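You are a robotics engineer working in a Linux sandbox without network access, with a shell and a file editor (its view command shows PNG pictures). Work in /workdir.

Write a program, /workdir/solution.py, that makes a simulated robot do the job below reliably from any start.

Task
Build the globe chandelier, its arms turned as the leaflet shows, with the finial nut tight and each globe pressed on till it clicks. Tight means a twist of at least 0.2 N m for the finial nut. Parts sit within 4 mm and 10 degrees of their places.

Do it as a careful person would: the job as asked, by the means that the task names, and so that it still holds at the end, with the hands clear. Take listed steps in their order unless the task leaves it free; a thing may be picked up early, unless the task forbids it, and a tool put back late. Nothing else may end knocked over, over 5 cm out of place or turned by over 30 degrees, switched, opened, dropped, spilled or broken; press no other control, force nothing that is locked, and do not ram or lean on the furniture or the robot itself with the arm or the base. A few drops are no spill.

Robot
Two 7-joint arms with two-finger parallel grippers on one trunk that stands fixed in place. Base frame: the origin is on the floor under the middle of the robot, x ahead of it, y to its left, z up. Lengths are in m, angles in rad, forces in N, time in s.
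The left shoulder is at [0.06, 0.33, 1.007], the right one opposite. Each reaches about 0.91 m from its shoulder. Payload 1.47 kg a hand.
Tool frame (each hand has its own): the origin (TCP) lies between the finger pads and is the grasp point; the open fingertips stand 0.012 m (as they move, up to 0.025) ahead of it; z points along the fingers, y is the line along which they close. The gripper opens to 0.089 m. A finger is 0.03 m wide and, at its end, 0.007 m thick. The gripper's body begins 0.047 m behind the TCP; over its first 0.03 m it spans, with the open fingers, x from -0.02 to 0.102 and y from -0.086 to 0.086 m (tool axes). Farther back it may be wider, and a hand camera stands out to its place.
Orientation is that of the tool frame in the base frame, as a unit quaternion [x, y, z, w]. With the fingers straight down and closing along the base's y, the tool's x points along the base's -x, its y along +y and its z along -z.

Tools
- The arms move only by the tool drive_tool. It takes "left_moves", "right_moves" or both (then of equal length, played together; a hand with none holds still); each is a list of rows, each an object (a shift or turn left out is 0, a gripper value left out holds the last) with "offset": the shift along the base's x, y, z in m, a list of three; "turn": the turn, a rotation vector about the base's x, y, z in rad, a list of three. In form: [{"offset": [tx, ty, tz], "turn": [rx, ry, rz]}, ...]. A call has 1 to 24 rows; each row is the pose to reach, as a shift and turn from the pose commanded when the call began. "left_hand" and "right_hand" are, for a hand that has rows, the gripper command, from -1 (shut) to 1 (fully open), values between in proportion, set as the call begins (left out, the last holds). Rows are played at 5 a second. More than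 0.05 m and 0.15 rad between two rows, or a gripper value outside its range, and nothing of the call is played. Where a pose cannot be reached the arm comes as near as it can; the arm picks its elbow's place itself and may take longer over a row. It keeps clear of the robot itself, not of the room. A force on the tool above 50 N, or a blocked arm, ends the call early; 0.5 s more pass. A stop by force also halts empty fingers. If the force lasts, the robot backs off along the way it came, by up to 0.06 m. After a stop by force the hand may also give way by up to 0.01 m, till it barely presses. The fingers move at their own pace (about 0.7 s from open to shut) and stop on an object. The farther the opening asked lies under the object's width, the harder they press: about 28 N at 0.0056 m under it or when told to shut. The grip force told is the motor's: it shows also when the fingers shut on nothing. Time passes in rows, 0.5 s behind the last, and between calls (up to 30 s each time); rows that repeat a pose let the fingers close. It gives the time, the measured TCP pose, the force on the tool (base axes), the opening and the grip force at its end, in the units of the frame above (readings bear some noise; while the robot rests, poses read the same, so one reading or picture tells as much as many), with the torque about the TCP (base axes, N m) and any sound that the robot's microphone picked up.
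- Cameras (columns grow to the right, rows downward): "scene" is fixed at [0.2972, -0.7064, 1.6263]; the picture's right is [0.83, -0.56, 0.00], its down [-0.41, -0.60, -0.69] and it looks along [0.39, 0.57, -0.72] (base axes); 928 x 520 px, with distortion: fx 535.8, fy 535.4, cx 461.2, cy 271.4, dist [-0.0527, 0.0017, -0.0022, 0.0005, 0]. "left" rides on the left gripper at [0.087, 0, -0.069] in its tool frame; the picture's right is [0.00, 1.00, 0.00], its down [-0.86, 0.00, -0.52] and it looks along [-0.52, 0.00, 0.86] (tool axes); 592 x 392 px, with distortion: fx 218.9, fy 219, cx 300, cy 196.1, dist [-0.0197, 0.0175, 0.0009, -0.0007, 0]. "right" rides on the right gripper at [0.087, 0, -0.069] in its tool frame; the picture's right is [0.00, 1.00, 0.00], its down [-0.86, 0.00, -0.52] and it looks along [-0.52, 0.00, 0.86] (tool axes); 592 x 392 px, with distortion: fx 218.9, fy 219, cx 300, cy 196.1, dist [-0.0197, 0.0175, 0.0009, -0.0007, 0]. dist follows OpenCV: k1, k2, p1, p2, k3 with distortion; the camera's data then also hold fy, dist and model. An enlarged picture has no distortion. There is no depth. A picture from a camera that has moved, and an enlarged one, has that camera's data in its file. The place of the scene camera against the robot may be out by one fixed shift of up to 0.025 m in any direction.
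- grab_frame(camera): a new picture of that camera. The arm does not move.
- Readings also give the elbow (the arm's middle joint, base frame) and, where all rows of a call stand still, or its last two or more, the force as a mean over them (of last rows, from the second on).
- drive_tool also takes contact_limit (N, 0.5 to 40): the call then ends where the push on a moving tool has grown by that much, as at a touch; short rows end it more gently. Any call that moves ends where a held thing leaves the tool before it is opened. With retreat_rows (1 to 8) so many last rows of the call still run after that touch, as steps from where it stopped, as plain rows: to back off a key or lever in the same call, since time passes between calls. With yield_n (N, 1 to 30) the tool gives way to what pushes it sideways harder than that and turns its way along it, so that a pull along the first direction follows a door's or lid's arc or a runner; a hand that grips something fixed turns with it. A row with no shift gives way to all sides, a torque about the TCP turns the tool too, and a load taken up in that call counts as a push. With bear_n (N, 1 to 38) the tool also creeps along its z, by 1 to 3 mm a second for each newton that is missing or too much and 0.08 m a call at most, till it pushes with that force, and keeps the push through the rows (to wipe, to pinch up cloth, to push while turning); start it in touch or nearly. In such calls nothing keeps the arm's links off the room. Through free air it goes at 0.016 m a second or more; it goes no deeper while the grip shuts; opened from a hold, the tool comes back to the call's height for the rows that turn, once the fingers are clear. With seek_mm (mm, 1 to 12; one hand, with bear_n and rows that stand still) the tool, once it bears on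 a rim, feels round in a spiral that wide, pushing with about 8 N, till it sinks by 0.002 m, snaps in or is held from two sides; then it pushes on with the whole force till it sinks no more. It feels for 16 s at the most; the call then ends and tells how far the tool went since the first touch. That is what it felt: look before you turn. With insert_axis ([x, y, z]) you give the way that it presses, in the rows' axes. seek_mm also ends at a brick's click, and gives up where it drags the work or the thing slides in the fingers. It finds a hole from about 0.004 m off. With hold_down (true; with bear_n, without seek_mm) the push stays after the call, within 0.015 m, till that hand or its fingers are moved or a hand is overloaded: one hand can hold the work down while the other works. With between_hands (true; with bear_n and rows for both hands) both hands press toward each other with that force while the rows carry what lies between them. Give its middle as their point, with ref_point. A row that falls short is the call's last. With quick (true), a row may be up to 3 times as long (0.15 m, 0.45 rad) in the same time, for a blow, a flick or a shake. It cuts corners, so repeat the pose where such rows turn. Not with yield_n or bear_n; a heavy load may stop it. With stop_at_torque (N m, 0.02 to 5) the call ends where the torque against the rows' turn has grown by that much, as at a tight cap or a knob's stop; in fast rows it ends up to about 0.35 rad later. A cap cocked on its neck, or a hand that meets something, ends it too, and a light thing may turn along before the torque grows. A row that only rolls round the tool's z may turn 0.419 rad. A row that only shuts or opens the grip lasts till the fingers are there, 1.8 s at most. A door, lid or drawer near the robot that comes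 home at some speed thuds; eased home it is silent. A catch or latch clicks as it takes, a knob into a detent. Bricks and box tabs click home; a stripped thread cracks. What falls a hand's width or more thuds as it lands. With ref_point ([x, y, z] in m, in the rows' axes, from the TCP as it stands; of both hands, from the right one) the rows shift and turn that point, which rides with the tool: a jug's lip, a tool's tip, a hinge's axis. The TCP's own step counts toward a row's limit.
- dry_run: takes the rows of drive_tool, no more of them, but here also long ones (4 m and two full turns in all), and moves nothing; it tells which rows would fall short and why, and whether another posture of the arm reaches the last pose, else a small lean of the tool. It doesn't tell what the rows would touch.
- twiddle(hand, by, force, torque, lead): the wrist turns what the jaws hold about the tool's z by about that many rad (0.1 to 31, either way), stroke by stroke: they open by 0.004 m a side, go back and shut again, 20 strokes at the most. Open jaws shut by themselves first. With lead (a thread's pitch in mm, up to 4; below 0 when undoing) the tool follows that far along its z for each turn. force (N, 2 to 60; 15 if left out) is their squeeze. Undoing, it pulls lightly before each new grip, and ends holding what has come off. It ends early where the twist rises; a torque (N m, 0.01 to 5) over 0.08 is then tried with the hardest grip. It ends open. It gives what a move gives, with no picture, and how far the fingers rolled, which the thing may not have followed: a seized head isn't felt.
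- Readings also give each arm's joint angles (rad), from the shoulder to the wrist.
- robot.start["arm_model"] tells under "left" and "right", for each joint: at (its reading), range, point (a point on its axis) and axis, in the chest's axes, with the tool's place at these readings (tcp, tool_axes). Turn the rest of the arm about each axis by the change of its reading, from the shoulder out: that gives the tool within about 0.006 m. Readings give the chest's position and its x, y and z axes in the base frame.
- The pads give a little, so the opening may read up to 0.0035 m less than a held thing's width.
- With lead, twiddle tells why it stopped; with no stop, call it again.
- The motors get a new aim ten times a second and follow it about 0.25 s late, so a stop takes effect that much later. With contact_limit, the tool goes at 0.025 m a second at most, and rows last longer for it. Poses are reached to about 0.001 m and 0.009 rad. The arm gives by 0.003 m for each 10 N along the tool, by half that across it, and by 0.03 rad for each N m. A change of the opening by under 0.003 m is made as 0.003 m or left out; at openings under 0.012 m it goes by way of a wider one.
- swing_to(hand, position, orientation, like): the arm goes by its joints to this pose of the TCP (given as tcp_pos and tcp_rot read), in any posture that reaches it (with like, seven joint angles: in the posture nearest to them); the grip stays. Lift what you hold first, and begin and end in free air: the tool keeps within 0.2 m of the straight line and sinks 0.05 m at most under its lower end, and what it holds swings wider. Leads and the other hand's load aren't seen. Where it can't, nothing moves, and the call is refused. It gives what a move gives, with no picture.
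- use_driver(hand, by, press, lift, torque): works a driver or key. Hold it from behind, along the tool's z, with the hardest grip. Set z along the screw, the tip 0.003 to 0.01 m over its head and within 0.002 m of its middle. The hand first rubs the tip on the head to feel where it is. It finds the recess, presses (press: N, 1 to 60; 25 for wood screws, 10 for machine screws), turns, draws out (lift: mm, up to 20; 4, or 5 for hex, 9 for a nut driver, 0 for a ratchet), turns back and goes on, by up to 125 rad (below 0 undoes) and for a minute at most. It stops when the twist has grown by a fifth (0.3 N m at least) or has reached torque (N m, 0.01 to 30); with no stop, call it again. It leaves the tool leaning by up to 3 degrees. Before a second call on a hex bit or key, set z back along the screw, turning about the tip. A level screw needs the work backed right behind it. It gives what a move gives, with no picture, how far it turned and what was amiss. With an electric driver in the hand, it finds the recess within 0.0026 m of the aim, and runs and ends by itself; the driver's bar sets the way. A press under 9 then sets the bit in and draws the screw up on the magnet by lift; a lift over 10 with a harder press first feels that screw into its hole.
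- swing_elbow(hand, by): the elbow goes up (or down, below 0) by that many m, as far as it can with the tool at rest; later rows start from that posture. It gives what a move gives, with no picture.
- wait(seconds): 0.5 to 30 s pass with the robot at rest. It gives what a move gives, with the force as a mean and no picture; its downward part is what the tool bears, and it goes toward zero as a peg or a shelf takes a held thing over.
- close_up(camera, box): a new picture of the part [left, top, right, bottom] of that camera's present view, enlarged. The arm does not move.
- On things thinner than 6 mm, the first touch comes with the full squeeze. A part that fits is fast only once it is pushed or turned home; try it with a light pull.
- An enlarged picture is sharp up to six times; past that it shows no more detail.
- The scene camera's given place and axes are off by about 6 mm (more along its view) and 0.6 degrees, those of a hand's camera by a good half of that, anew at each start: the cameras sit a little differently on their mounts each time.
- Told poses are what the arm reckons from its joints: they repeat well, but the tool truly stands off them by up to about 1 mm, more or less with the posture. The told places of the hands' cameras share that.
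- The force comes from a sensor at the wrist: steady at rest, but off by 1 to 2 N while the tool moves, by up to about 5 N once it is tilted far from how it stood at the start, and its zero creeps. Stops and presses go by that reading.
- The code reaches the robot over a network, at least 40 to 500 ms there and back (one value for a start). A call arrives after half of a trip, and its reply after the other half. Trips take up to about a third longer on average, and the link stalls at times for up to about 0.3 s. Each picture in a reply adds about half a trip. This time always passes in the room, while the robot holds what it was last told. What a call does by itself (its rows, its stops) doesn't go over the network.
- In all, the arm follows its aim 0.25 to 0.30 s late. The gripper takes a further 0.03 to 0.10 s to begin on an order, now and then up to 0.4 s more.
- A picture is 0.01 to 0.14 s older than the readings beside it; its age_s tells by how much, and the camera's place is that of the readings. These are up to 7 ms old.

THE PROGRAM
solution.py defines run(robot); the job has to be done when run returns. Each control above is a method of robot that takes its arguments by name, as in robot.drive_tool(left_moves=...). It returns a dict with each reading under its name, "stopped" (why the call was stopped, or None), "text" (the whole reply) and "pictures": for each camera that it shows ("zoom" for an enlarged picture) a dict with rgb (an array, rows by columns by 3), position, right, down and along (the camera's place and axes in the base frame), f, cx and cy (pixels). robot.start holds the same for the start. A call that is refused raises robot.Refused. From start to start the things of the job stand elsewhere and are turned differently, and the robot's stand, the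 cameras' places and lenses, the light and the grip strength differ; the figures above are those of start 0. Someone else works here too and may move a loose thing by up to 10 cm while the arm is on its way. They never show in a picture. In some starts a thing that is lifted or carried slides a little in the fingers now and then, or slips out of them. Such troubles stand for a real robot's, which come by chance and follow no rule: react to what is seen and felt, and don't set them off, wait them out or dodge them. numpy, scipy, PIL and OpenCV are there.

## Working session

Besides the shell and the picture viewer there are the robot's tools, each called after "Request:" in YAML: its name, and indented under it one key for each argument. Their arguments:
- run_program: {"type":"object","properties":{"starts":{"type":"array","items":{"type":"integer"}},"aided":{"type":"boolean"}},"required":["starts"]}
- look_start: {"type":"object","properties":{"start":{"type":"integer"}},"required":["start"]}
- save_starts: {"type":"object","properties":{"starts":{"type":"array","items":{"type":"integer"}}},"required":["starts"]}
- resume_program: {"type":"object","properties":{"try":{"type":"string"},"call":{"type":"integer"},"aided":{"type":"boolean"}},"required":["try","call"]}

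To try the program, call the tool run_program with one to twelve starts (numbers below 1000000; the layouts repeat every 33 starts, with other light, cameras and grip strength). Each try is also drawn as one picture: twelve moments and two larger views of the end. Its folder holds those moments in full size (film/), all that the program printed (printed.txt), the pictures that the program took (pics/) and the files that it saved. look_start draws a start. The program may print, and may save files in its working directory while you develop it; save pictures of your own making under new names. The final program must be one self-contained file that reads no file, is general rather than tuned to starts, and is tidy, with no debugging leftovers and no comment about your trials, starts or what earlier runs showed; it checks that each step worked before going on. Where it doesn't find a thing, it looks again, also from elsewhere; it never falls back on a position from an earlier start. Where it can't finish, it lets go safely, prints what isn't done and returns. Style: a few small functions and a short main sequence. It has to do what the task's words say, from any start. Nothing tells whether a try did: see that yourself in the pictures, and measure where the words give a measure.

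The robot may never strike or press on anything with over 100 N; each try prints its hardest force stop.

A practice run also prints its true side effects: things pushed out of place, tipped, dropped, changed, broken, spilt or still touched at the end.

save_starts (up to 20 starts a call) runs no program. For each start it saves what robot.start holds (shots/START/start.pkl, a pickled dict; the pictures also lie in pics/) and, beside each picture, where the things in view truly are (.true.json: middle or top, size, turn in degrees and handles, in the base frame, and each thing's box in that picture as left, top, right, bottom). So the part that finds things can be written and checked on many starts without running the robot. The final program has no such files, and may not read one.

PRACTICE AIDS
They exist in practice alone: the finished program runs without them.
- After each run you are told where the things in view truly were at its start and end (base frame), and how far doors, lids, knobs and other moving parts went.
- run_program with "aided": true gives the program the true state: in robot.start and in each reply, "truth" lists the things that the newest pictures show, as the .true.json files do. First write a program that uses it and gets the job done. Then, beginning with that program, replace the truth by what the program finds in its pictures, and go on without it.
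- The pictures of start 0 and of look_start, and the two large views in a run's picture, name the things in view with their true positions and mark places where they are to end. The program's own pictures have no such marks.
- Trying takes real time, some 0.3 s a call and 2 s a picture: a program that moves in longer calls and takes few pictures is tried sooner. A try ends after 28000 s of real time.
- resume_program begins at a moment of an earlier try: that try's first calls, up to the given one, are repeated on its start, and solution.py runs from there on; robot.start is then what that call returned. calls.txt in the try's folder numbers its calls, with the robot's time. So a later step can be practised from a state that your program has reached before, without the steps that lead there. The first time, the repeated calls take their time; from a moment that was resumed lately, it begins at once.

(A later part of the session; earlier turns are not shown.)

```bash
cd /workdir; cat src/a_parts.py src/b_vision.py
```

```text
"""Build the globe chandelier as its leaflet shows.

Order: stem, long arm, sleeve, medium arm (+60 degrees seen from above), sleeve,
short arm (+120 degrees), finial nut, six globes.  Parts are found by colour in the
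hand cameras and measured by fitting their outlines to the edges in enlarged pictures.
Poses are 4 x 4 matrices in the base frame; a part's origin is the middle of its foot.
"""
import itertools
from contextlib import suppress
from dataclasses import dataclass, replace

import cv2
import numpy as np
from numpy.linalg import inv, norm
from scipy.spatial import KDTree
from scipy.spatial.transform import Rotation

TABLE = 0.74                        # height of the table top
UP = np.array([0.0, 0.0, 1.0])
DEG = np.pi / 180


class Trouble(Exception):
    """A step did not work out."""


# ---------------------------------------------------------------- poses

def heading(angle):
    return np.array([np.cos(angle), np.sin(angle), 0.0])


def bearing(vector):
    return np.arctan2(vector[1], vector[0])


def wrap(angle, period=2 * np.pi):
    return (angle + period / 2) % period - period / 2


def turn(vector):
    return cv2.Rodrigues(np.array(vector, float))[0]


def pose(position=(0, 0, 0), rotation=(0, 0, 0)):
    place = np.eye(4)
    place[:3, :3], place[:3, 3] = turn(rotation), position
    return place


def moved(points, place):
    return np.asarray(points) @ place[:3, :3].T + place[:3, 3]


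def raised(place, height):
    return pose(height * UP) @ place


# ---------------------------------------------------------------- the parts
# A shape is a list of convex pieces, each a set of points in m.

def lathe(profile, x=0.0, sides=48, phase=0.0):
    """A turned piece; the profile lists (radius, height) in mm."""
    angles = phase + np.arange(sides) * 2 * np.pi / sides
    return np.array([(r * heading(a) + z * UP) / 1000 + (x, 0, 0) for r, z in profile for a in angles])


def hexagon(profile):
    """Like lathe, for (width across flats, height); two flats face along x."""
    return lathe([(w / np.sqrt(3), z) for w, z in profile], sides=6, phase=30 * DEG)


def block(*coordinates):
    return np.array(list(itertools.product(*coordinates)), float)


def end_face(radius, bore, z):
    return [lathe([(radius, z)]), lathe([(bore, z)])]


def socket_shape(x=0.0):
    return [lathe([(14, 0), (14, 23.4)], x), lathe([(14, 23.4), (13.4, 24)], x),
            lathe([(7, 24), (7, 38), (5, 41)], x), lathe([(5, 41)], x)]


def hub_shape():
    return [lathe([(16, 0), (16, 20)]), lathe([(16, 20)]), hexagon([(14.4, 20)])]


def stem_shape(covered=60):
    """The stem, its hexagonal shaft showing from that height (mm) up."""
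    shaft = hexagon([(14, min(covered, 174)), (14, 175)]).reshape(2, 6, 3)
    flats = [shaft[:, [k, k - 1]].reshape(4, 3) for k in range(6)]
    tip = [hexagon([(14, 175), (10.1, 179)]), lathe([(3.9, 179), (3.9, 188.3), (3, 190)]), lathe([(3, 190)])]
    foot = [lathe([(78, 0), (78, 18), (76.6, 19.8)], sides=120),
            lathe([(16.2, 27), (11.8, 33), (11.8, 60)]), lathe([(11.8, 60)])]
    return foot + (flats + tip if covered < 190 else [])


@dataclass(eq=False)
class Part:
    name: str
    colour: str
    shape: list
    marks: list             # (x, z, radius) of the details that are looked at enlarged
    radius: float           # of the body, or of an arm's bar
    height: float
    grip: tuple = (0, 0)    # x and z of the TCP when the part is held
    opening: float = 0.05   # of the fingers as they hover over it or let it go
    entry: float = 0.028    # how far it must sink from 5 mm above its peg to be on it
    stroke: float = 1.0     # how far at the most the hand can take it down from there
    reach: float = 0.0      # from an arm's hub to its sockets
    play: tuple = (0, 0)    # how far its height and yaw may lie off a first guess
    falls: tuple = ()       # the ways it may have fallen over: its roll (see `lying`) and its yaw off that guess


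def brass_arm(name, reach, grip):
    bar = [block(np.linspace(-reach, reach, 15), (-0.006, 0.006), zs) for zs in ((0.0007, 0.0113), (0.0113,))]
    return Part(name, "brass", bar + hub_shape() + socket_shape(-reach) + socket_shape(reach),
                [(0, 0.012, 0.024), (-reach, 0.02, 0.028)], 0.006, 0.02, (-grip, 0.0275), 0.036,
                reach=reach, play=(0, 4 * DEG), falls=((90, 0), (-90, 0), (180, 0)))


def lying(part, roll):
    """A part as it is fetched, rolled by so many degrees.

    An arm rolls about its bar and is held by its hub; a round part rolls about y, its top toward x.
    """
    if part.reach:
        middle, radius, z = {0: (0.01, 0.016, 0.0275), 90: (0.016, 0.01, 0.04), 180: (0.031, 0.016, 0.048)}[abs(roll)]
        lie = pose(middle * UP, (roll * DEG, 0, 0)) @ pose(-0.01 * UP)
        part = replace(part, radius=radius, height=2 * middle, grip=(0, z), opening=2 * radius + 0.008)
    elif roll:
        lie = pose(part.radius * UP, (0, roll * DEG, 0)) @ pose(-part.height / 2 * UP)
        part = replace(part, height=2 * part.radius, grip=(0.004, 0.0275), play=(0, 15 * DEG))
    else:
        return part
    return replace(part, shape=[moved(piece, lie) for piece in part.shape])


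STEM = Part("stem", "brass", stem_shape(), [(0, 0.178, 0.02), (0, 0.02, 0.085)], 0.078, 0.03, play=(0, 30 * DEG))
LONG = brass_arm("long arm", 0.15, 0.08)
MEDIUM = brass_arm("medium arm", 0.115, 0.06)
SHORT = brass_arm("short arm", 0.08, 0.042)
SLEEVE = Part("sleeve", "black", [lathe([(12, 0), (12, 30)])] + end_face(12, 8.4, 0) + end_face(12, 8.4, 30),
              [(0, 0.015, 0.026)], 0.012, 0.03, (0, 0.035), stroke=0.082,
              falls=tuple((90, yaw) for yaw in range(105, 270, 30)))
NUT = Part("finial nut", "brass",
           [lathe([(13.4, 0), (13.4, 17)]), lathe([(13.4, 17), (8.9, 23.1), (0, 26)])] + end_face(13.4, 4.2, 0),
           [(0, 0.013, 0.025)], 0.0134, 0.026, (0, 0.029), entry=0.0, stroke=0.011,
           falls=((180, 180), *itertools.product((90, 127, 152), range(15, 360, 30))))
GLOBE = Part("globe", "white", [lathe([(27.05 * np.cos(a), 24.2 + 27.05 * np.sin(a))
                                      for a in np.arange(-66, 91, 6) * DEG], sides=60)],
             [(0, 0.024, 0.037)], 0.0265, 0.051, (0, 0.03), 0.066, entry=0.008, play=(0.012, 0))
SOCKET = Part("socket", "brass", socket_shape(), [(0, 0.02, 0.033)], 0.014, 0.024)

# The leaflet's steps: each part with its seat in the stem's frame.  A globe's x points at the stem.
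STACK = [(part, pose(height * UP, (180 + angle) * DEG * UP)) for part, height, angle in (
    (LONG, 0.06, 0), (SLEEVE, 0.08, 0), (MEDIUM, 0.11, 60), (SLEEVE, 0.13, 0), (SHORT, 0.16, 120), (NUT, 0.18, 0))]
GLOBES = [(GLOBE, seat @ pose(rotation=side * UP) @ pose((-arm.reach, 0, SOCKET.height)))
          for arm, seat in STACK if arm.reach for side in (0, np.pi)]


# ---------------------------------------------------------------- pictures

def finger_shape(gap):
    """Rough outline of what the gripper hides from its own camera, in the tool frame."""
    tip, half = 0.025 - 0.013 * (gap / 0.089) ** 3, gap / 2
    pieces = [block((-0.02, 0.022), (-0.06, 0.06), (-0.06, -0.046))]
    for side in (-1, 1):
        pad = block((-0.015, 0.015), (half, half + 0.008), (tip, tip - 0.04))
        back = block((-0.015, 0.015), (half + 0.004, half + 0.014), (tip - 0.017, tip - 0.04))
        link = np.vstack([block((-0.017, 0.017), (half + 0.006, half + 0.022), (tip - 0.036,)),
                          block((-0.017, 0.017), (0.014, 0.05 + half * 0.6), (-0.055,))])
        pieces += [piece * (1, side, 1) for piece in (pad, back, link)]
    return pieces


def fill(mask, pixels):
    corners = np.clip(pixels, -1e5, 1e5).round().astype(np.int32)
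    cv2.fillConvexPoly(mask, cv2.convexHull(corners), 1)


class View:
    """One picture.  `fix` puts the camera's told place right: a shift and a turn in its own axes."""

    def __init__(self, picture, fix, blind=()):
        self.picture, self.rgb, self.fix, self.tensors = picture, picture["rgb"], fix, {}
        self.axes = np.array([picture[k] for k in ("right", "down", "along")], float)
        self.hidden = np.zeros(self.rgb.shape[:2], np.uint8)
        for piece in blind:
            fill(self.hidden, self.pixels(piece))
        self.hidden = cv2.dilate(self.hidden, np.ones((5, 5), np.uint8))

    def pixels(self, points, refix=np.zeros(6)):
        pic, fix = self.picture, self.fix + refix
        p = ((points - pic["position"]) @ self.axes.T - fix[:3]) @ turn(fix[3:])
        depth = np.maximum(p[..., 2], 0.005)
        x, y = p[..., 0] / depth, p[..., 1] / depth
        k1, k2, p1, p2, _ = pic.get("dist", np.zeros(5))
        r2 = np.minimum(x * x + y * y, 4.0)
        k = 1 + k1 * r2 + k2 * r2 * r2
        x, y = (x * k + 2 * p1 * x * y + p2 * (r2 + 2 * x * x),
                y * k + 2 * p2 * x * y + p1 * (r2 + 2 * y * y))
        return np.stack([x * pic["f"] + pic["cx"], y * pic.get("fy", pic["f"]) + pic["cy"]], -1)

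    def edge_strength(self, pixels, normals, blur):
        """How strong an edge lies across each normal at these pixels, from 0 to 1."""
        if blur not in self.tensors:
            soft = cv2.GaussianBlur(np.sqrt(self.rgb.astype(np.float32) + 8), (0, 0), blur)
            gy, gx = np.gradient(soft * np.hypot(blur, 1), axis=(0, 1))
            self.tensors[blur] = np.dstack([(a * b).sum(2) for a, b in ((gx, gx), (gx, gy), (gy, gy))])
        tensor = cv2.remap(self.tensors[blur], pixels.astype(np.float32), None, cv2.INTER_LINEAR)
        (xx, xy, yy), (nx, ny) = tensor.transpose(2, 0, 1), normals.T
        across = np.maximum(xx * nx * nx + 2 * xy * nx * ny + yy * ny * ny, 0)
        strength = np.maximum(np.sqrt(across) - np.sqrt(np.maximum(xx + yy - across, 0)), 0)
        return strength / (strength + 0.25)


# ---------------------------------------------------------------- fitting outlines to edges
# A fit varies x: the part's shift and turn in its own axes, then a change of the camera's fix.

MATCH = 0.45        # share of an outline that must lie on edges for a part to count as seen where it is expected
LIKELY = 0.58       # the same for the best of all that is found in a search
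SURE = 0.75         # the same for ending the search early


def front_to_back(shape, eye):
    """The pieces in the order in which they hide each other: the higher first, or if on one axis, the nearer."""
    scattered = np.linalg.matrix_rank([piece.mean(0) - shape[0].mean(0) for piece in shape], 1e-6) > 1
    return sorted(shape[::-1], key=lambda p: (-round(p[:, 2].max(), 5) * scattered, round(norm(p.mean(0) - eye), 5)))


def outline(view, shape, place, refix):
    """Points (part frame) on the visible outlines of a shape, and their normals in the picture."""
    hidden, points, normals = view.hidden.copy(), [], []
    height, width = hidden.shape
    for piece in front_to_back(shape, moved(view.picture["position"], inv(place))):
        pixels = view.pixels(moved(piece, place), refix)
        ring = cv2.convexHull(pixels.astype(np.float32), returnPoints=False)[:, 0]
        ring = np.append(ring, ring[0])
        steps = np.diff(pixels[ring], axis=0)
        run = np.append(0, np.cumsum(norm(steps, axis=1) + 1e-9))
        at = np.linspace(0, run[-1], int(np.clip(run[-1] / 5, 8, 800)) + 2)[1:-1]
        side = np.searchsorted(run, at) - 1
        spots = np.stack([np.interp(at, run, piece[ring, k]) for k in range(3)], 1)
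        u, v = view.pixels(moved(spots, place), refix).round().astype(int).T
        seen = (u > 3) & (v > 3) & (u < width - 4) & (v < height - 4)
        seen[seen] = hidden[v[seen], u[seen]] == 0
        points.append(spots[seen])
        normals.append((steps[side] @ [[0, -1], [1, 0]] / np.diff(run)[side, None])[seen])
        fill(hidden, pixels[ring])
    return np.vstack(points), np.vstack(normals)


def traced(view, shape, place, x):
    """The outline's pixels for x, their normals, and their slopes by x."""
    points, normals = outline(view, shape, place @ pose(x[:3], x[3:6]), x[6:])
    here, *near = [view.pixels(moved(points, place @ pose(y[:3], y[3:6])), y[6:])
                   for y in x + np.vstack([np.zeros(12), np.eye(12) * 1e-5])]
    return here, normals, (np.stack(near, -1) - here[..., None]) / 1e-5


def search(views, shape, place, span):
    """The x that matches best on a grid reaching `span` each way (three ways at the most)."""
    x, span = np.zeros(12), np.pad(np.array(span, float), (0, 12 - len(span)))
    for span in (span, span / 4):
        grid = block(*[np.linspace(-s, s, 17 if s else 1) for s in span])
        score = np.zeros(len(grid))
        for view in views:
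            here, normals, slopes = (a[::2] for a in traced(view, shape, place, x))
            if len(here):
                blur = np.clip(round(norm(slopes * span / 8, axis=1).mean(0).max() * 0.6), 1, 6)
                shifted = here + (slopes @ grid.T).transpose(2, 0, 1)
                score += view.edge_strength(shifted, normals, float(blur)).sum(1)
        x = x + grid[score.argmax()]
    return x


def refine(views, shape, place, x, spread, widths=(5, 3, 2, 1.5, 1.5)):
    """Pull the outline onto the nearest edges; `spread` is how far x is expected to lie from 0.

    Returns x and, for each view, the share of the outline that lies on an edge.
    """
    offsets = np.arange(-4, 4.01, 0.1)[:, None]
    prior = np.diag((np.pad(np.array(spread, float), (0, 12 - len(spread))) + 1e-6) ** -2)
    for width in widths:
        rows, misses, weights = [], [], []
        for view in views:
            here, normals, slopes = traced(view, shape, place, x)
            if len(here) > 30:
                strength = view.edge_strength(here + width * offsets[..., None] * normals, normals, 1.2)
                peak = (strength > np.roll(strength, 1, 0)) & (strength >= np.roll(strength, -1, 0))
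                best = (strength * peak * np.exp(-0.5 * (offsets / 1.5) ** 2)).argmax(0)
                rows.append(np.einsum("ni,nik->nk", normals, slopes))
                misses.append(width * offsets[best, 0])
                weights.append(strength[best, np.arange(len(best))])
        if not rows:
            return x, [0.0]
        ends = np.cumsum([len(row) for row in rows[:-1]], dtype=int)
        rows, misses, weights = np.vstack(rows), np.concatenate(misses), np.concatenate(weights)
        step = np.zeros(12)
        for _ in range(6):
            w = 0.15 * (weights / (1 + ((misses - rows @ step) / (0.7 * width)) ** 2)) ** 2
            step = np.linalg.solve(rows.T @ (rows * w[:, None]) + prior, rows.T @ (w * misses) - prior @ x)
        x = x + step
    on_edge = (np.abs(misses - rows @ step) < 4) & (weights > 0.4)
    return x, [share.mean() for share in np.split(on_edge, ends)]


def fit(views, shape, place, span, spread):
    """The pose near `place` at which the shape matches best, and how well (0 to 1); see `search` and `refine`."""
    if len(span) > 5 and span[5] > 15 * DEG:        # a hexagon half matches when wrongly turned, so try each third
        thirds = [place @ pose(rotation=k * span[5] * 2 / 3 * UP) for k in (-1, 0, 1)]
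        found = [fit(views, shape, third, (*span[:5], span[5] / 3), spread) for third in thirds]
        return max(found, key=lambda pair: pair[1])
    x, matches = refine(views, shape, place, search(views, shape, place, span), spread)
    return place @ pose(x[:3], x[3:6]), min(matches)


# ---------------------------------------------------------------- spotting parts by colour

CELL = 0.002
PLAN = block(np.arange(0.40, 1.0, CELL), np.arange(-0.7, 0.7, CELL), (TABLE,)).reshape(-1, 700, 3)


def on_plan(view, image, height):
    """An image of the view's size, as it falls on the cells of PLAN at this height over the table."""
    return cv2.remap(image, view.pixels(PLAN + height * UP).astype(np.float32), None, cv2.INTER_LINEAR)


def colour_plan(view, part):
    """Two maps over PLAN: where the part's colour shows, and the bare ground that it may stand on."""
    seen = on_plan(view, 1 - view.hidden, part.height / 2) > 0
    rgb = on_plan(view, cv2.GaussianBlur(view.rgb, (0, 0), 0.7), part.height / 2) + 4.0
    ratio = np.log(rgb / np.median(rgb[seen & (np.abs(PLAN[..., 0] - 0.66) < 0.15)], axis=0))
    warmth, light = ratio[..., 0] - ratio[..., 2], ratio.mean(-1)
    coloured = {"brass": warmth > 0.5, "black": (light < -0.6) & (warmth < 0.35),
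                "white": (light > 0.45) & (warmth < 0.3)}[part.colour]
    table = (np.abs(ratio[..., 0] - ratio[..., 1]) < 0.13) & (np.abs(light) < 0.6)
    ground = (table | (part is GLOBE)) & ~coloured
    return (coloured & seen).astype(np.float32), (ground & seen).astype(np.float32)


def footprint(part, yaw):
    """Masks about a part's middle: the cells that it covers (an arm's bar and knobs apart), then a band round it."""
    half = round((part.reach + part.radius + 0.05) / CELL)
    cells = np.dstack(np.mgrid[-half:half + 1, -half:half + 1]) * CELL @ turn(yaw * UP)[:2, :2]
    x, y = np.abs(cells).transpose(2, 0, 1)
    distance = np.hypot(np.maximum(x - part.reach, 0), y) - part.radius
    if not part.reach:
        return distance < 0, np.abs(distance - 0.02) < 0.008
    knobs = np.minimum(np.hypot(x, y), np.hypot(x - part.reach, y)) < 0.014
    return (distance < 0) & ~knobs, knobs, np.abs(distance - 0.028) < 0.008


def spot(view, part):
    """Poses at which the colours in a picture suggest the part, the likeliest first."""
    coloured, ground = colour_plan(view, part)
    yaws = np.arange(-90, 90, 3) * DEG if part.reach else [0.0]
    scores = []
    for yaw in yaws:
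        *body, band = (mask.astype(np.float32) / mask.sum() for mask in footprint(part, yaw))
        covered = np.prod([cv2.filter2D(coloured, -1, mask) for mask in body], 0)
        scores.append(covered * cv2.filter2D(ground, -1, band))
    turned, score = np.argmax(scores, 0), cv2.GaussianBlur(np.max(scores, 0), (0, 0), 1 if part.reach else 3)
    peaks = np.argwhere((score >= cv2.dilate(score, np.ones((21, 21)))) & (score > max(0.15, score.max() / 2)))
    peaks = sorted(map(tuple, peaks), key=lambda cell: -score[cell])[:6]
    return [pose(PLAN[cell], yaws[turned[cell]] * UP) for cell in peaks]


def room_plan(view, part, place):
    """Map over PLAN of the distance to the nearest thing other than the part itself."""
    own = np.zeros_like(view.hidden)
    for piece in part.shape:
        fill(own, view.pixels(moved(piece, place)))
    own = cv2.dilate(on_plan(view, own, part.height / 2), np.ones((7, 7)))
    free = cv2.medianBlur(own | (colour_plan(view, part)[1] > 0), 5)
    return cv2.distanceTransform(free, cv2.DIST_L2, 5) * CELL


def room_at(room, points):
    cells = np.clip(((points - PLAN[0, 0]) / CELL)[..., :2].round().astype(int), 0, np.array(room.shape) - 1)
    return room[cells[..., 0], cells[..., 1]]
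```

```bash
cd /workdir; cat src/c_hand.py
```

```text
# ---------------------------------------------------------------- the hands

CAMERA = pose((0.087, 0, -0.069), (0, -31 * DEG, 0)) @ pose(rotation=90 * DEG * UP)     # in the tool frame
MOUNTING = np.repeat([0.003, 0.007], 3)         # usual errors of a camera's told place and axes
TRAVEL = 1.015                                  # height at which a hand and its load clear the chandelier
POSTURE = [-0.3, 0.3, 0.3, 1.9, 0.0, 1.4]       # joint angles from which an arm reaches all of the table


def tool_pose(position, yaw, lean=0.0):
    """Fingers down with the camera behind them, as seen along `yaw`; a lean points them ahead."""
    return pose(position, yaw * UP) @ pose(rotation=(0, np.pi - lean, 0))


def attitude(tool):
    """A tool's lean from upright (as a rotation vector) and its yaw."""
    lean = np.cross(-UP, tool[:3, 2])
    lean *= np.arctan2(norm(lean), -tool[2, 2]) / (norm(lean) + 1e-12)
    return lean, bearing(-turn(-lean) @ tool[:3, 0])


def backed(tool, distance):
    return tool @ pose((0, 0, -distance))


def clearance(tool, points):
    """How far the gripper's body and the wrist stay from the points as they come down to a pose."""
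    x, y, z = moved(points, inv(tool)).T
    return min(np.max([low - x, x - 0.105, np.abs(y) - 0.086, z - end], axis=0).min()
               for low, end in ((-0.02, -0.047), (-0.075, -0.105)))


class Hand:
    def __init__(self, robot, side):
        self.robot, self.side, self.sign = robot, side, 1 if side == "left" else -1
        self.shoulder = np.array([0.06, 0.33 * self.sign, 1.007])
        self.lens = robot.start["pictures"][side]
        self.fix = np.zeros(6)                  # of the camera's told place, see View
        self.doubt = MOUNTING                   # how far that fix may still be out
        self.load, self.hold = None, None       # the part in the fingers and its pose in the tool frame
        self.source = None                      # the tool pose at which that part was taken
        self.clicked = False                    # whether a click was heard since this was last cleared
        self.failures = 0                       # of the step in hand
        self.note(robot.start)

    def note(self, reply):
        position, rotation, self.force, self.gap, self.joints = (
            np.array(reply[f"{self.side}_{key}"])
            for key in ("tcp_pos", "tcp_rot", "contact_force", "finger_gap", "joint angles"))
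        self.place = self.aim = pose(position, Rotation.from_quat(rotation).as_rotvec())
        self.clicked |= "snap" in reply["text"]
        return reply["stopped"]

    def call(self, control, **arguments):
        try:
            return getattr(self.robot, control)(**arguments)
        except self.robot.Refused as refusal:
            raise Trouble(f"the {self.side} hand's order was refused: {refusal}") from None

    def order(self, control, **arguments):
        """Call a control that moves the hand.  Returns why it stopped early, if it did."""
        return self.note(self.call(control, **arguments))

    def drive(self, rows, **options):
        return self.order("drive_tool", **{f"{self.side}_moves": rows}, **options)

    def grip(self, opening):
        self.drive([{"offset": [0, 0, 0]}], **{f"{self.side}_hand": min(opening / 0.089, 1) * 2 - 1})

    def release(self, opening=0.089):
        self.grip(opening)
        self.load = None

    def holds(self):
        return self.load is not None and abs(self.gap - 2 * self.load.radius) < 0.004

    def nudge(self, height):
        """Raise the commanded pose by this much; against a firm thing that changes the push."""
        count = int(abs(height) / 0.01) + 1
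        return self.drive([{"offset": [0, 0, height * (k + 1) / count]} for k in range(count)])

    def move(self, goal, step=0.035, spin=None, **options):
        """Go straight to a tool pose, turning the short way or by `spin`.  Returns why it stopped early."""
        start, (lean, yaw), (end_lean, end_yaw) = self.aim[:3, 3], attitude(self.aim), attitude(goal)
        spin = wrap(end_yaw - yaw) if spin is None else spin
        way = goal[:3, 3] - start
        count = int(max(norm(way) / step, (abs(spin) + norm(end_lean - lean)) / 0.14)) + 1
        path = [(start + s * way, turn(lean + s * (end_lean - lean)) @ tool_pose(UP, yaw + s * spin)[:3, :3])
                for s in np.linspace(0, 1, count + 1)]
        for k in range(0, count, 22):
            origin, axes = path[k]
            rows = [{"offset": list(point - origin), "turn": list(Rotation.from_matrix(turned @ axes.T).as_rotvec())}
                    for point, turned in path[k + 1:k + 23]]
            stopped = self.drive(rows, **options)
            if stopped:
                return stopped
        if self.is_at(goal):        # rows count from the commanded pose, round which the readings scatter
            self.aim = 0.7 * goal + 0.3 * self.place
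        return None

    def is_at(self, goal):
        return norm(self.place[:3, 3] - goal[:3, 3]) < 0.004 and norm(self.place[:3, :3] - goal[:3, :3]) < 0.05

    def go(self, goal, **options):
        stopped = self.move(goal, **options)
        if stopped:
            raise Trouble(f"a move {stopped}")

    def distance(self, point):
        """Level distance from the shoulder."""
        return norm((point - self.shoulder)[..., :2], axis=-1)

    def twist(self, tool):
        """Roughly the wrist joint's angle at this pose, from its end stop."""
        return self.sign * (attitude(tool)[1] - bearing(tool[:3, 3] - self.shoulder))

    def aloft(self, tool, height=TRAVEL):
        """The pose above this one at travelling height, drawn in as far as the arm's reach needs."""
        high = raised(tool, max(height - tool[2, 3], 0))
        wrist = backed(high, 0.247)[:3, 3]
        excess = self.distance(wrist) - 0.076 - np.sqrt(0.635 ** 2 - (wrist - self.shoulder)[2] ** 2)
        return pose(-max(excess, 0) * heading(bearing(wrist - self.shoulder))) @ high

    def travel(self, goal, height=TRAVEL):
        """Go up, across and down to a pose, turning the way that keeps the wrist off its stop."""
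        if self.place[2, 3] < height - 0.005:
            self.go(self.aloft(self.place, height))
        over, joint = self.aloft(goal, height), self.joints[6] + np.pi
        now = joint + wrap(self.twist(self.place) - joint)
        then = (self.twist(goal) + 10 * DEG) % (2 * np.pi) - 10 * DEG
        short = wrap(attitude(goal)[1] - attitude(self.place)[1])
        if not self.is_at(over):
            self.go(over, spin=short + 2 * np.pi * round((self.sign * (then - now) - short) / (2 * np.pi)))
        if not self.is_at(over):
            self.swing(over)
        if not self.is_at(goal):
            self.go(goal)

    def swing(self, goal):
        self.order("swing_to", hand=self.side, position=list(goal[:3, 3]),
                   orientation=list(Rotation.from_matrix(goal[:3, :3]).as_quat()),
                   like=POSTURE + [wrap(self.twist(goal) - np.pi)])

    def park(self):
        """Get out of the other hand's way and set the elbow right, which drifts as the arm works."""
        rest = tool_pose((0.46, 0.36 * self.sign, 1.03), 45 * DEG * self.sign)
        self.travel(rest)
        if abs(self.joints[0]) > 0.3:
            self.swing(rest)

    def view(self, picture, blind):
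        fingers = [moved(piece, self.place) for piece in finger_shape(self.gap)]
        return View(picture, self.fix, fingers + blind)

    def overview(self, blind):
        return self.view(self.call("grab_frame", camera=self.side)["pictures"][self.side], blind)

    def close_ups(self, part, place, margin):
        """Enlarged pictures of a part's marks, as far as they lie in the camera's field."""
        lens, views, held = self.lens, [], []
        if self.load not in (None, part):
            held = [moved(piece, self.place @ self.hold) for piece in self.load.shape]
        for x, z, radius in part.marks:
            point = moved((x, 0, z), inv(self.place @ CAMERA) @ place)
            depth = max(point[2], 0.01)
            middle = point[:2] / depth * lens["f"] + (lens["cx"], lens["cy"])
            half = (radius + margin) * norm(point) / depth ** 2 * lens["f"] * np.array([1.4, 1])
            box = np.clip([middle - half, middle + half], 0, lens["rgb"].shape[1::-1]).astype(int)
            if point[2] > 0.03 and np.all(box[1] - box[0] > 0.8 * half):
                reply = self.call("close_up", camera=self.side, box=box.ravel().tolist())
                views.append(self.view(reply["pictures"]["zoom"], held))
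        return views

    def match(self, views, part, place, span, spread):
        """Like `fit`, allowing for the doubt about this hand's camera."""
        return fit(views, part.shape, place, span, np.append(np.pad(spread, (0, 6 - len(spread))), self.doubt))

    def measure(self, part, place, span, spread):
        place, match = self.match(self.close_ups(part, place, max(span[:3])), part, place, span, spread)
        if match < MATCH:
            raise Trouble(f"the {part.name} is not where it should be")
        return place
```

```bash
cd /workdir; cat src/d_steps.py
```

```text
# ---------------------------------------------------------------- the chandelier

SPOT = pose((0.57, -0.05, TABLE), 100 * DEG * UP)     # where both hands reach it; x along the long arm


class Chandelier:
    """The stem's pose and the parts that are on it, each with its pose on the stem."""

    def __init__(self):
        self.place, self.parts = None, []
        self.clicked = set()        # numbers of the globes that have clicked home

    def globes(self):
        return [self.place @ seat for part, seat in self.parts if part is GLOBE]

    def model(self, whole=False):
        """The stem with all that is on it, or only with the hubs, sleeves and nut."""
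        stacked = STACK[:len(self.parts)]
        top = max([0.06] + [seat[2, 3] + part.height for part, seat in stacked])
        added = [moved(piece, seat) for part, seat in (self.parts if whole else stacked)
                 for piece in (hub_shape() if part.reach and not whole else part.shape)]
        return replace(STEM, shape=stem_shape(top * 1000) + added, play=(0, 12 * DEG))

    def pieces(self):
        return [] if self.place is None else [moved(piece, self.place) for piece in self.model(whole=True).shape]

    def undone(self):
        missing = [f"putting on the {part.name}" for part, _ in (STACK + GLOBES)[len(self.parts):]]
        return missing + [f"pressing on globe {k + 1}" for k in range(len(GLOBES)) if k not in self.clicked]

    def stands_at(self, place):
        self.place = pose((*place[:2, 3], TABLE), bearing(place[:3, 0]) * UP)

    def sight(self, hand, part, seat):
        """Measure where a part's seat is, as this hand sees it from here."""
        if part is GLOBE:
            socket = raised(self.place @ seat, -SOCKET.height)
            return raised(hand.measure(SOCKET, socket, (0.015, 0.015), (0.01, 0.01, 0.001)), SOCKET.height)
        stem = hand.measure(self.model(), self.place, (0.008, 0.008), (0.003, 0.003, 0.0007, 0, 0, 1.5 * DEG))
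        self.stands_at(stem)
        return stem @ seat


# ---------------------------------------------------------------- finding and picking up

def lookouts(hand, part):
    """Tool poses from which to look over the table, the most promising first."""
    stands = [(0.6, 0.33, 20), (0.6, 0.04, 0), (0.6, 0, 50), (0.6, 0.5, 45), (0.62, 0.33, 110), (0.55, 0.3, 180)]
    return [tool_pose((x, y * hand.sign, 1.03), yaw * DEG * hand.sign) for x, y, yaw in stands[part is STEM:]]


def leeway(part, slack):
    """The span and the spread for fitting a part that stands within `slack` of a guess."""
    height, yaw = part.play
    return (slack, slack, height, 0, 0, yaw), (slack, slack, height + 0.0015, 0, 0, 3 * yaw)


def locate(hand, part, guess, slack):
    return hand.measure(part, guess, *leeway(part, slack))


def examine(hand, part, guess):
    """Match, pose and roll of the way of lying that fits best near a guess; upright if that fits fully."""
    views, options = hand.close_ups(part, guess, 0.018), []
    for roll, yaw in ((0, 0), *part.falls):
        option = lying(part, roll)
        place, match = hand.match(views, option, guess @ pose(rotation=yaw * DEG * UP), *leeway(option, 0.018))
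        if not roll and match > 0.95:
            return match, place, roll
        options.append((match, place, roll))
    return max(options, key=lambda option: option[0])


def sightings(hand, part, chandelier):
    """Look about for a loose part, from elsewhere after failures.  Yields each thing that may be it, and the view."""
    for lookout in np.roll(lookouts(hand, part), -(hand.failures // 2), axis=0):
        hand.travel(lookout)
        view = hand.overview(chandelier.pieces())
        guesses = spot(view, part)
        if part is GLOBE:       # first those that the finished arms would overhang
            guesses.sort(key=lambda guess: norm((guess - chandelier.place)[:2, 3]))
        for guess in guesses:
            yield *examine(hand, part, guess), view


def find(hand, part, chandelier):
    """A loose part's pose, its roll (see `lying`) and a map of the room round it."""
    found, best = None, LIKELY
    hand.release()
    for match, place, roll, view in sightings(hand, part, chandelier):
        if match > best:
            found, best = (place, roll, room_plan(view, lying(part, roll), place)), match
        if best > SURE:
            break
    if found is None:
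        raise Trouble(f"the {part.name} is nowhere to be seen")
    return found


def grip_pose(part, place, lean=0.0):
    """The tool pose that holds a part; the camera lies on the side of the part's -x."""
    x, z = part.grip
    return backed(place @ tool_pose((x, 0, z - 0.012 + 0.011 * abs(np.sin(lean))), 0, lean), 0.012)


def turned_for_room(part, place, yaws, room, chandelier):
    """The pose of a round part, turned to the first of the yaws that leaves the gripper most room."""
    faces = part.opening / 2 + np.array([0.004, 0.014])
    fingers = block((-0.015, 0, 0.015), (*-faces, *faces), (0,))
    obstacles = np.vstack(chandelier.pieces())

    def freedom(option):
        return (np.minimum(room_at(room, moved(fingers, option)), 0.02).mean()
                + min(clearance(grip_pose(part, option), obstacles), 0.01))

    return max((pose(place[:3, 3], yaw * UP) for yaw in yaws), key=freedom)


def way_out(part, place, chandelier):
    """The level shift that takes a part out from under the chandelier."""
    above = KDTree(np.vstack(chandelier.pieces())[:, :2])
    away = heading(bearing((place - chandelier.place)[:3, 3]))
    points = moved(np.vstack(part.shape), place)
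    for distance in np.arange(0, 0.06, 0.005):
        if above.query((points + distance * away)[:, :2])[0].min() > 0.012:
            return distance * away
    return np.zeros(3)


def take(hand, part, place, chandelier, lean=0.0):
    """Come down on a part, shut the fingers on it and lift it clear."""
    hand.release(part.opening)
    hand.travel(pose(0.02 * place[:3, 0]) @ backed(grip_pose(part, place, lean), 0.08))
    place = locate(hand, part, place, 0.008)
    grasp = grip_pose(part, place, lean)
    hand.grip(2 * part.radius + 0.011)      # narrow, to get past whatever lies beside it
    hand.go(backed(grasp, 0.05))
    if not hand.move(grasp, contact_limit=5):
        hand.grip(0)
        hand.load, hand.hold = part, inv(hand.place) @ place
        hand.source = pose(way_out(part, place, chandelier) * bool(part.reach)) @ hand.place
    for height in (0.006, 0.08):
        if hand.holds():
            hand.move(raised(hand.source, height), step=0.015)
    if not hand.holds():
        hand.release(part.opening)
        hand.go(backed(grasp, 0.08))
        raise Trouble(f"the {part.name} is not in the fingers")


def set_down(hand, tool, height=TRAVEL):
    """Carry the held part at this height to a tool pose at which it stands on the table, and let go."""
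    hand.travel(raised(tool, 0.03), height)
    hand.move(raised(tool, -0.003), step=0.003, contact_limit=3)
    hand.release(hand.load.opening)
    hand.go(backed(hand.place, 0.08))


def way_to_room(hand, place, points, room, chandelier, reach):
    """The shift from a place to one within `reach` of the shoulder where the points that go with it have room."""
    spots = PLAN[..., None, :] + (points - place[:3, 3]) * (1, 1, 0)
    clear = np.minimum(room_at(room, spots).min(-1), 0.055)
    cramped = np.maximum(0.32 - norm(spots - chandelier.place[:3, 3], axis=-1).min(-1), 0) * (len(points) > 1)
    cost = norm(PLAN - place[:3, 3], axis=-1) - 20 * clear + 3 * cramped + 10 * (hand.distance(PLAN) > reach)
    return PLAN.reshape(-1, 3)[cost.argmin()] - place[:3, 3]


def righting(part, place, roll):
    """The turn about its middle that brings a fallen part a step nearer to upright, once it is let go.

    A round part is also turned to lie across the arm, so that the hand can lean to either end of it.
    """
    if part.reach:
        return pose(rotation=(-np.sign(roll) * 45 * DEG, 0, 0))
    tilt = {180: 127, 152: 87, 127: 87, 90: 25}.get(roll, roll)
    across = wrap(90 * DEG - bearing(place[:3, 0]), np.pi)
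    return pose(rotation=across * UP) @ pose(rotation=(0, (tilt - roll) * DEG, 0))


def fetch(hand, part, place, roll, room, chandelier):
    """Bring a part to a free place within reach of an upright grip; one that has fallen over is righted there."""
    if part.reach or roll and hand.distance(moved((0.13, 0, 0), place)) > 0.7:      # lean to its other end
        roll, place = -roll, place @ pose(rotation=np.pi * UP)
    elif not roll:
        yaws = bearing(hand.shoulder - place[:3, 3]) + np.array([0, -20, 20, -40, 40]) * DEG
        place = turned_for_room(part, place, yaws, room, chandelier)
    part = lying(part, roll)
    take(hand, part, place, chandelier, -30 * DEG)
    tool, middle, reach = hand.source, hand.hold @ pose(part.height / 2 * UP), 0.67
    points = moved(block(np.unique(np.linspace(-1, 1, 15) * part.reach), (0,), (0,)), place)
    if roll:        # the gripper's body or its camera then comes close to the table
        tool = tool @ middle @ righting(part, place, roll) @ inv(middle)
        low, reach = (((0, 0, -0.16), 0.67) if part.reach else ((0.1, 0, -0.05), 0.62))
        points = np.vstack([points, moved(np.outer((0.5, 1), low), tool)])
    set_down(hand, pose(way_to_room(hand, place, points, room, chandelier, reach)) @ tool, hand.place[2, 3])


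def ways_to_grip(part, place, room, chandelier):
    """Poses that the part may be taken to have for a grip, as it looks the same in each; the best first."""
    if part.reach:
        ends = (place, place @ pose(rotation=np.pi * UP))
        return [end for end in ends if clearance(grip_pose(part, end), np.vstack(chandelier.pieces())) > 0]
    yaws = (90, 60, 30) if part is GLOBE else (-90, -75, -60, -45, -30, 90, 75, 60, 45, 30)
    return [turned_for_room(part, place, np.array(yaws) * DEG, room, chandelier)]


def pick_up(hand, part, chandelier):
    """Find a part and take it upright, fetching it first if it lies far out or has fallen over."""
    for _ in range(6):
        place, roll, room = find(hand, part, chandelier)
        for option in ways_to_grip(part, place, room, chandelier):
            if not roll and hand.distance(grip_pose(part, option)[:3, 3]) < 0.7:
                return take(hand, part, option, chandelier)
        fetch(hand, part, place, roll, room, chandelier)
    raise Trouble(f"the {part.name} is out of reach")


# ---------------------------------------------------------------- the stem

def drag(hand, goal, unloaded):
    """Slide what the hand grips over the table while bearing 9 N of its weight."""
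    lift = 0.0
    while unloaded - hand.force[2] < 9 and lift < 0.015:
        hand.nudge(0.0015)
        lift += 0.0015
    hand.move(raised(goal, hand.place[2, 3] - goal[2, 3]), step=0.008)
    hand.nudge(-lift)


def bring_stem(hand, chandelier):
    """Slide the stem, which is too heavy to lift, to where both hands reach all of it."""
    stem = find(hand, STEM, chandelier)[0]
    stem = pose(stem[:3, 3], (wrap(bearing(stem[:3, 0]) - 85 * DEG, 60 * DEG) + 85 * DEG) * UP)
    by_flats = tool_pose(0.11 * UP, -90 * DEG, 50 * DEG)
    hand.release(STEM.opening)
    hand.travel(backed(stem @ by_flats, 0.1))
    grasp = hand.measure(STEM, stem, (0.008, 0.008, 0.008), (0.008, 0.008, 0.004, 0, 0, 15 * DEG)) @ by_flats
    hand.go(backed(grasp, 0.06))
    unloaded = hand.force[2]
    if not hand.move(grasp, contact_limit=6):
        hand.grip(0)
    if abs(hand.gap - 0.0145) < 0.003:
        drag(hand, SPOT @ by_flats, unloaded)
    hand.release(STEM.opening)
    hand.go(backed(hand.place, 0.08))
    stem = locate(hand, chandelier.model(), SPOT, 0.018)
    if norm((stem - SPOT)[:2, 3]) > 0.018:
        raise Trouble("the stem has not come all the way")
    chandelier.stands_at(stem)


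def all_round(hand, stem):
    """Four tool poses above the stem that differ by a roll of the wrist alone."""
    outward = bearing(stem[:3, 3] - hand.shoulder)
    position = stem[:3, 3] + (TRAVEL - TABLE) * UP - 0.04 * heading(outward)
    return [tool_pose(position, outward + twist * DEG * hand.sign) for twist in (45, 135, 225, 315)]


def survey(hand, chandelier):
    """Find the chandelier anew, as it may have been moved."""
    hand.release()
    for lookout in all_round(hand, chandelier.place) + lookouts(hand, STEM):
        hand.travel(raised(lookout, 0.015))
        guesses = [pose(guess[:3, 3] - chandelier.place[:3, 3]) for guess in spot(hand.overview([]), STEM)]
        for shift in [pose()] + guesses:
            with suppress(Trouble):
                return chandelier.stands_at(locate(hand, chandelier.model(True), shift @ chandelier.place, 0.025))
    raise Trouble("the stem is nowhere to be seen")


def calibrate(hand, chandelier):
    """Find how the camera sits on the hand by rolling the wrist above the bare stem."""
    stem, views, shifts = chandelier.place, [], []
    hand.release()
    for lookout in all_round(hand, stem):
        hand.travel(lookout)
        pair = hand.close_ups(STEM, stem, 0.01)
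        shifts.append(fit(pair, STEM.shape, stem, (0.018, 0.018), (0.012, 0.012))[0][:3, 3] - stem[:3, 3])
        views += pair
    stem = pose(np.mean(shifts, 0)) @ stem      # the camera's errors cancel over the four rolls
    spread = (0.005, 0.005, 0, 0.003, 0.003, 0.1, *hand.doubt)
    x = search(views, STEM.shape, stem, (0, 0, 0, 0, 0, 0, 0.01, 0.01))
    x, _ = refine(views, STEM.shape[:1], stem, x, spread, (10, 6, 3))
    x, matches = refine(views, STEM.shape, stem, x, spread, (8, 5, 3, 2, 1.5, 1.5))
    if np.percentile(matches, 30) < SURE:
        raise Trouble("the stem is not where it stood")
    hand.fix, hand.doubt = hand.fix + x[6:], np.zeros(6)
    chandelier.stands_at(stem @ pose(x[:3], x[3:6]))
    hand.park()


# ---------------------------------------------------------------- mounting the parts

def check_hold(hand):
    """Measure how the part sits in the fingers, where it may have slid and, if it is an arm, sagged."""
    part, swivel = hand.load, 0 if hand.load is GLOBE else DEG
    span = (0.005, 0, 0.006, 0, 2 * DEG) if part.reach else (0.005, 0.002, 0.006)
    spread = (0.003, 0.0007, 0.003, 0.5 * swivel, 3 * swivel, 0.5 * DEG if part.reach else 0)
    pivot, best, best_match = pose((part.grip[0], 0, 0.006)), None, MATCH
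    views = hand.close_ups(part, hand.place @ hand.hold, 0.012)
    for sag in (0, 3, -3, 6, 9) if part.reach else (0,):
        guess = hand.place @ hand.hold @ pivot @ pose(rotation=(0, sag * DEG, 0)) @ inv(pivot)
        place, match = fit(views, part.shape, guess, span, spread)
        if match > best_match:
            best, best_match = place, match
    if best is None or not hand.holds():
        raise Trouble(f"the {part.name} does not sit right in the fingers")
    hand.hold = inv(hand.place) @ best


def look_past_load(hand, hover):
    """Carry the part near its hovering pose, to where it doesn't hide what lies under that."""
    tool = hover @ inv(hand.hold)
    yaw = attitude(tool)[1]
    sides = (0.045, -0.045) if hand.load.reach else (0,)
    spots = [hover[:3, 3] + 0.03 * heading(yaw) + side * heading(yaw + np.pi / 2) for side in sides]
    hand.travel(tool_pose((*min(spots, key=hand.distance)[:2], tool[2, 3] + 0.012), yaw))


def ease(hand, hover, push):
    """Set the held part level again, as it may have sagged, and give way to a sideways push on it."""
    with suppress(Trouble):
        check_hold(hand)
    foot = (hand.aim @ hand.hold)[:3, 3] + np.clip(push * 0.0005, -0.001, 0.001) * (1, 1, 0)
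    hand.move(pose(foot - hover[:3, 3]) @ hover @ inv(hand.hold))


def lower(hand, hover, depth):
    """Lower the held part from its hovering pose onto its peg, easing it where it catches."""
    part, sunk, stalls = hand.load, 0.0, 0
    hand.go(hover @ inv(hand.hold))
    unloaded = hand.force
    while sunk < depth - 0.002 and stalls < (4 if sunk < depth - 0.008 else 1) and hand.holds():
        if stalls:
            ease(hand, hover, hand.force - unloaded)
        before = (hover - hand.place @ hand.hold)[2, 3]
        hand.move(raised(hand.aim, before - depth), step=0.004, contact_limit=6)
        sunk = (hover - hand.place @ hand.hold)[2, 3]
        stalls = stalls + 1 if sunk < before + 0.0015 else 0
    # A part that resists a light pull is on its peg, and a harder pull would lift the chandelier.
    if sunk < part.entry and not hand.move(raised(hand.aim, sunk), step=0.002, contact_limit=5):
        raise Trouble(f"the {part.name} did not go on")


def start_thread(hand):
    """Turn the nut back and then on under a light push, and try with a light pull whether it has caught."""
    middle = (hand.place @ hand.hold - hand.place)[:3, 3]
    angles = np.append(np.arange(0.3, 1, 0.3), np.arange(0.6, -3.1, -0.3))
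    hand.drive([{"turn": [0, 0, angle]} for angle in angles], ref_point=list(middle), bear_n=3)
    height = hand.place[2, 3]
    hand.nudge(0.006)
    if hand.place[2, 3] - height > 0.002 or not hand.holds():
        raise Trouble("the finial nut has not caught its thread")
    hand.nudge(-0.004)


def tighten(hand):
    """Screw the nut down till the twist rises well over 0.2 N m; less is asked as long as the fingers slip."""
    axis = hand.place[:2, 3]
    for torque in (0.33, 0.33, 0.33, 0.29, 0.26, 0.24, 0.24, 0.24):
        stopped = hand.order("twiddle", hand=hand.side, by=31, force=15, torque=torque, lead=1.25)
        if stopped and "torque" in stopped:
            print(f"The finial nut is tight at {torque} N m.")
            return
        if hand.gap < 2 * NUT.radius - 0.004:
            break
        hand.move(tool_pose((*axis, hand.place[2, 3]), attitude(hand.place)[1]))
    raise Trouble("the finial nut does not get tight")


def put_on(hand, chandelier, part, seat):
    """Bring the held part down on its seat and let go."""
    rise = 0.022 if part is GLOBE else 0.195 - seat[2, 3]       # 5 mm above the peg or the stem's tip
    hand.clicked = False
    look_past_load(hand, raised(chandelier.place @ seat, rise))
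    hover = raised(chandelier.sight(hand, part, seat), rise)
    check_hold(hand)
    lower(hand, hover, min(rise + 0.002, part.stroke))
    if part is NUT:
        start_thread(hand)
        tighten(hand)
    hand.release(part.opening)


def seen_on_seat(hand, chandelier, part, seat):
    """Look, from two sides if need be, whether the part is on its seat; if so, note that."""
    place, yaw = chandelier.place @ seat, 4 * DEG if part.reach else 0
    slack = 0.014 if part is GLOBE else 0.002
    span, spread = (slack, 0 if yaw else slack, 0.006, 0, 0, yaw), (slack, slack, 0.005, 0, 0, yaw)
    for roll in (0, 40 * DEG):
        with suppress(Trouble):
            hand.travel(hand.aloft(raised(grip_pose(part, place), 0.07) @ pose(rotation=-roll * hand.sign * UP)))
            found = hand.measure(part, place, span, spread)
            if abs(found[2, 3] - place[2, 3]) < (0.008 if part is GLOBE else 0.0035):
                chandelier.parts.append((part, inv(chandelier.place) @ raised(found, place[2, 3] - found[2, 3])))
                return True
    return False


def mount(hand, chandelier, part, seat):
    """Put a part on the chandelier; one that is lost on the way is looked for again."""
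    if part is GLOBE and abs(wrap(hand.twist(grip_pose(part, chandelier.place @ seat)))) < 25 * DEG:
        seat = seat @ pose(rotation=45 * DEG * hand.sign * UP)      # keeps the wrist off its stop
    if not hand.holds():
        pick_up(hand, part, chandelier)
    try:
        put_on(hand, chandelier, part, seat)
    except Trouble:
        if hand.holds() or part is NUT or norm((hand.place - chandelier.place @ seat)[:2, 3]) > 0.15:
            raise
        hand.release(part.opening)      # it left the fingers, maybe onto its peg
    if not seen_on_seat(hand, chandelier, part, seat):
        survey(hand, chandelier)
        if not seen_on_seat(hand, chandelier, part, seat):
            raise Trouble(f"the {part.name} is not on its seat")
    if part is GLOBE and hand.clicked:
        chandelier.clicked.add(len(chandelier.globes()) - 1)
    hand.park()


# ---------------------------------------------------------------- pressing the globes on

def touch_globe(hand, globe):
    """Rest the shut fingertips on top of a globe."""
    on_top = tool_pose((GLOBE.height + 0.025) * UP, 0)
    hand.release(0)
    hand.travel(raised(globe @ on_top, 0.02))
    tool = hand.measure(GLOBE, globe, (0.016, 0.016, 0.006), (0.014, 0.014, 0.005)) @ on_top
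    hand.go(raised(tool, 0.01))
    if not hand.move(raised(tool, -0.008), step=0.002, contact_limit=3):
        raise Trouble("there is no globe under the fingers")


def press_globe(hand, chandelier, number):
    """Push on the globe under the fingertips till it clicks, then ease off to a light push."""
    rest, height, pushed = hand.force[2], hand.place[2, 3], 0.0
    hand.clicked = number in chandelier.clicked
    for _ in range(25):
        if hand.clicked or hand.force[2] - rest > 38 or height - hand.place[2, 3] > 0.006:
            break
        stopped = hand.nudge(-0.002)
        pushed = 0.0 if stopped else pushed + 0.002
    hand.nudge(pushed - 0.006)
    if not hand.clicked:
        raise Trouble(f"globe {number + 1} does not click")
    chandelier.clicked.add(number)


def press_pair(right, chandelier, left):
    """Press on the long arm's globes; each hand holds its end down, or the chandelier would tip."""
    try:
        for hand, globe in zip((left, right), chandelier.globes()):
            touch_globe(hand, globe)
        left.nudge(-0.004)
        press_globe(right, chandelier, 1)
        press_globe(left, chandelier, 0)
    finally:
        for hand in (left, right):
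            hand.nudge(0.02)
        left.park()


def press_single(hand, chandelier, number):
    if number not in chandelier.clicked:
        touch_globe(hand, chandelier.globes()[number])
        press_globe(hand, chandelier, number)
        hand.nudge(0.015)


# ---------------------------------------------------------------- the job

def stand_clear(hand, keep_load=False):
    """Put back what the hand holds, unless it is to keep it, and park it."""
    if hand.holds() and not keep_load:
        set_down(hand, hand.source)
    elif hand.load and not hand.holds():
        hand.release(hand.load.opening)
    hand.park()


def persist(step, hand, chandelier, *arguments):
    """Try a step several times; after every second failure, put the part back and look at things afresh."""
    hand.failures = 0
    while hand.failures < 7:
        try:
            return step(hand, chandelier, *arguments)
        except Trouble as trouble:
            print(f"Trying again: {trouble}.")
            hand.failures += 1
            with suppress(Trouble):
                stand_clear(hand, keep_load=hand.failures % 2 == 1)
                if hand.failures % 2 == 0 and chandelier.place is not None:
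                    survey(hand, chandelier)
    return step(hand, chandelier, *arguments)


def run(robot):
    left, right, chandelier = Hand(robot, "left"), Hand(robot, "right"), Chandelier()
    try:
        for hand in (right, left):
            hand.park()
        persist(bring_stem, left, chandelier)
        for hand in (left, right):
            persist(calibrate, hand, chandelier)
        for part, seat in STACK + GLOBES:
            persist(mount, left if part.reach else right, chandelier, part, seat)
        persist(press_pair, right, chandelier, left)
        for number in range(2, len(GLOBES)):
            persist(press_single, right, chandelier, number)
        print("The chandelier is built, and every globe has clicked.")
    except Trouble as trouble:
        print(f"Stopped: {trouble}. Not done: {', '.join(chandelier.undone())}.")
    for hand in (left, right):
        with suppress(Trouble):
            stand_clear(hand)
```

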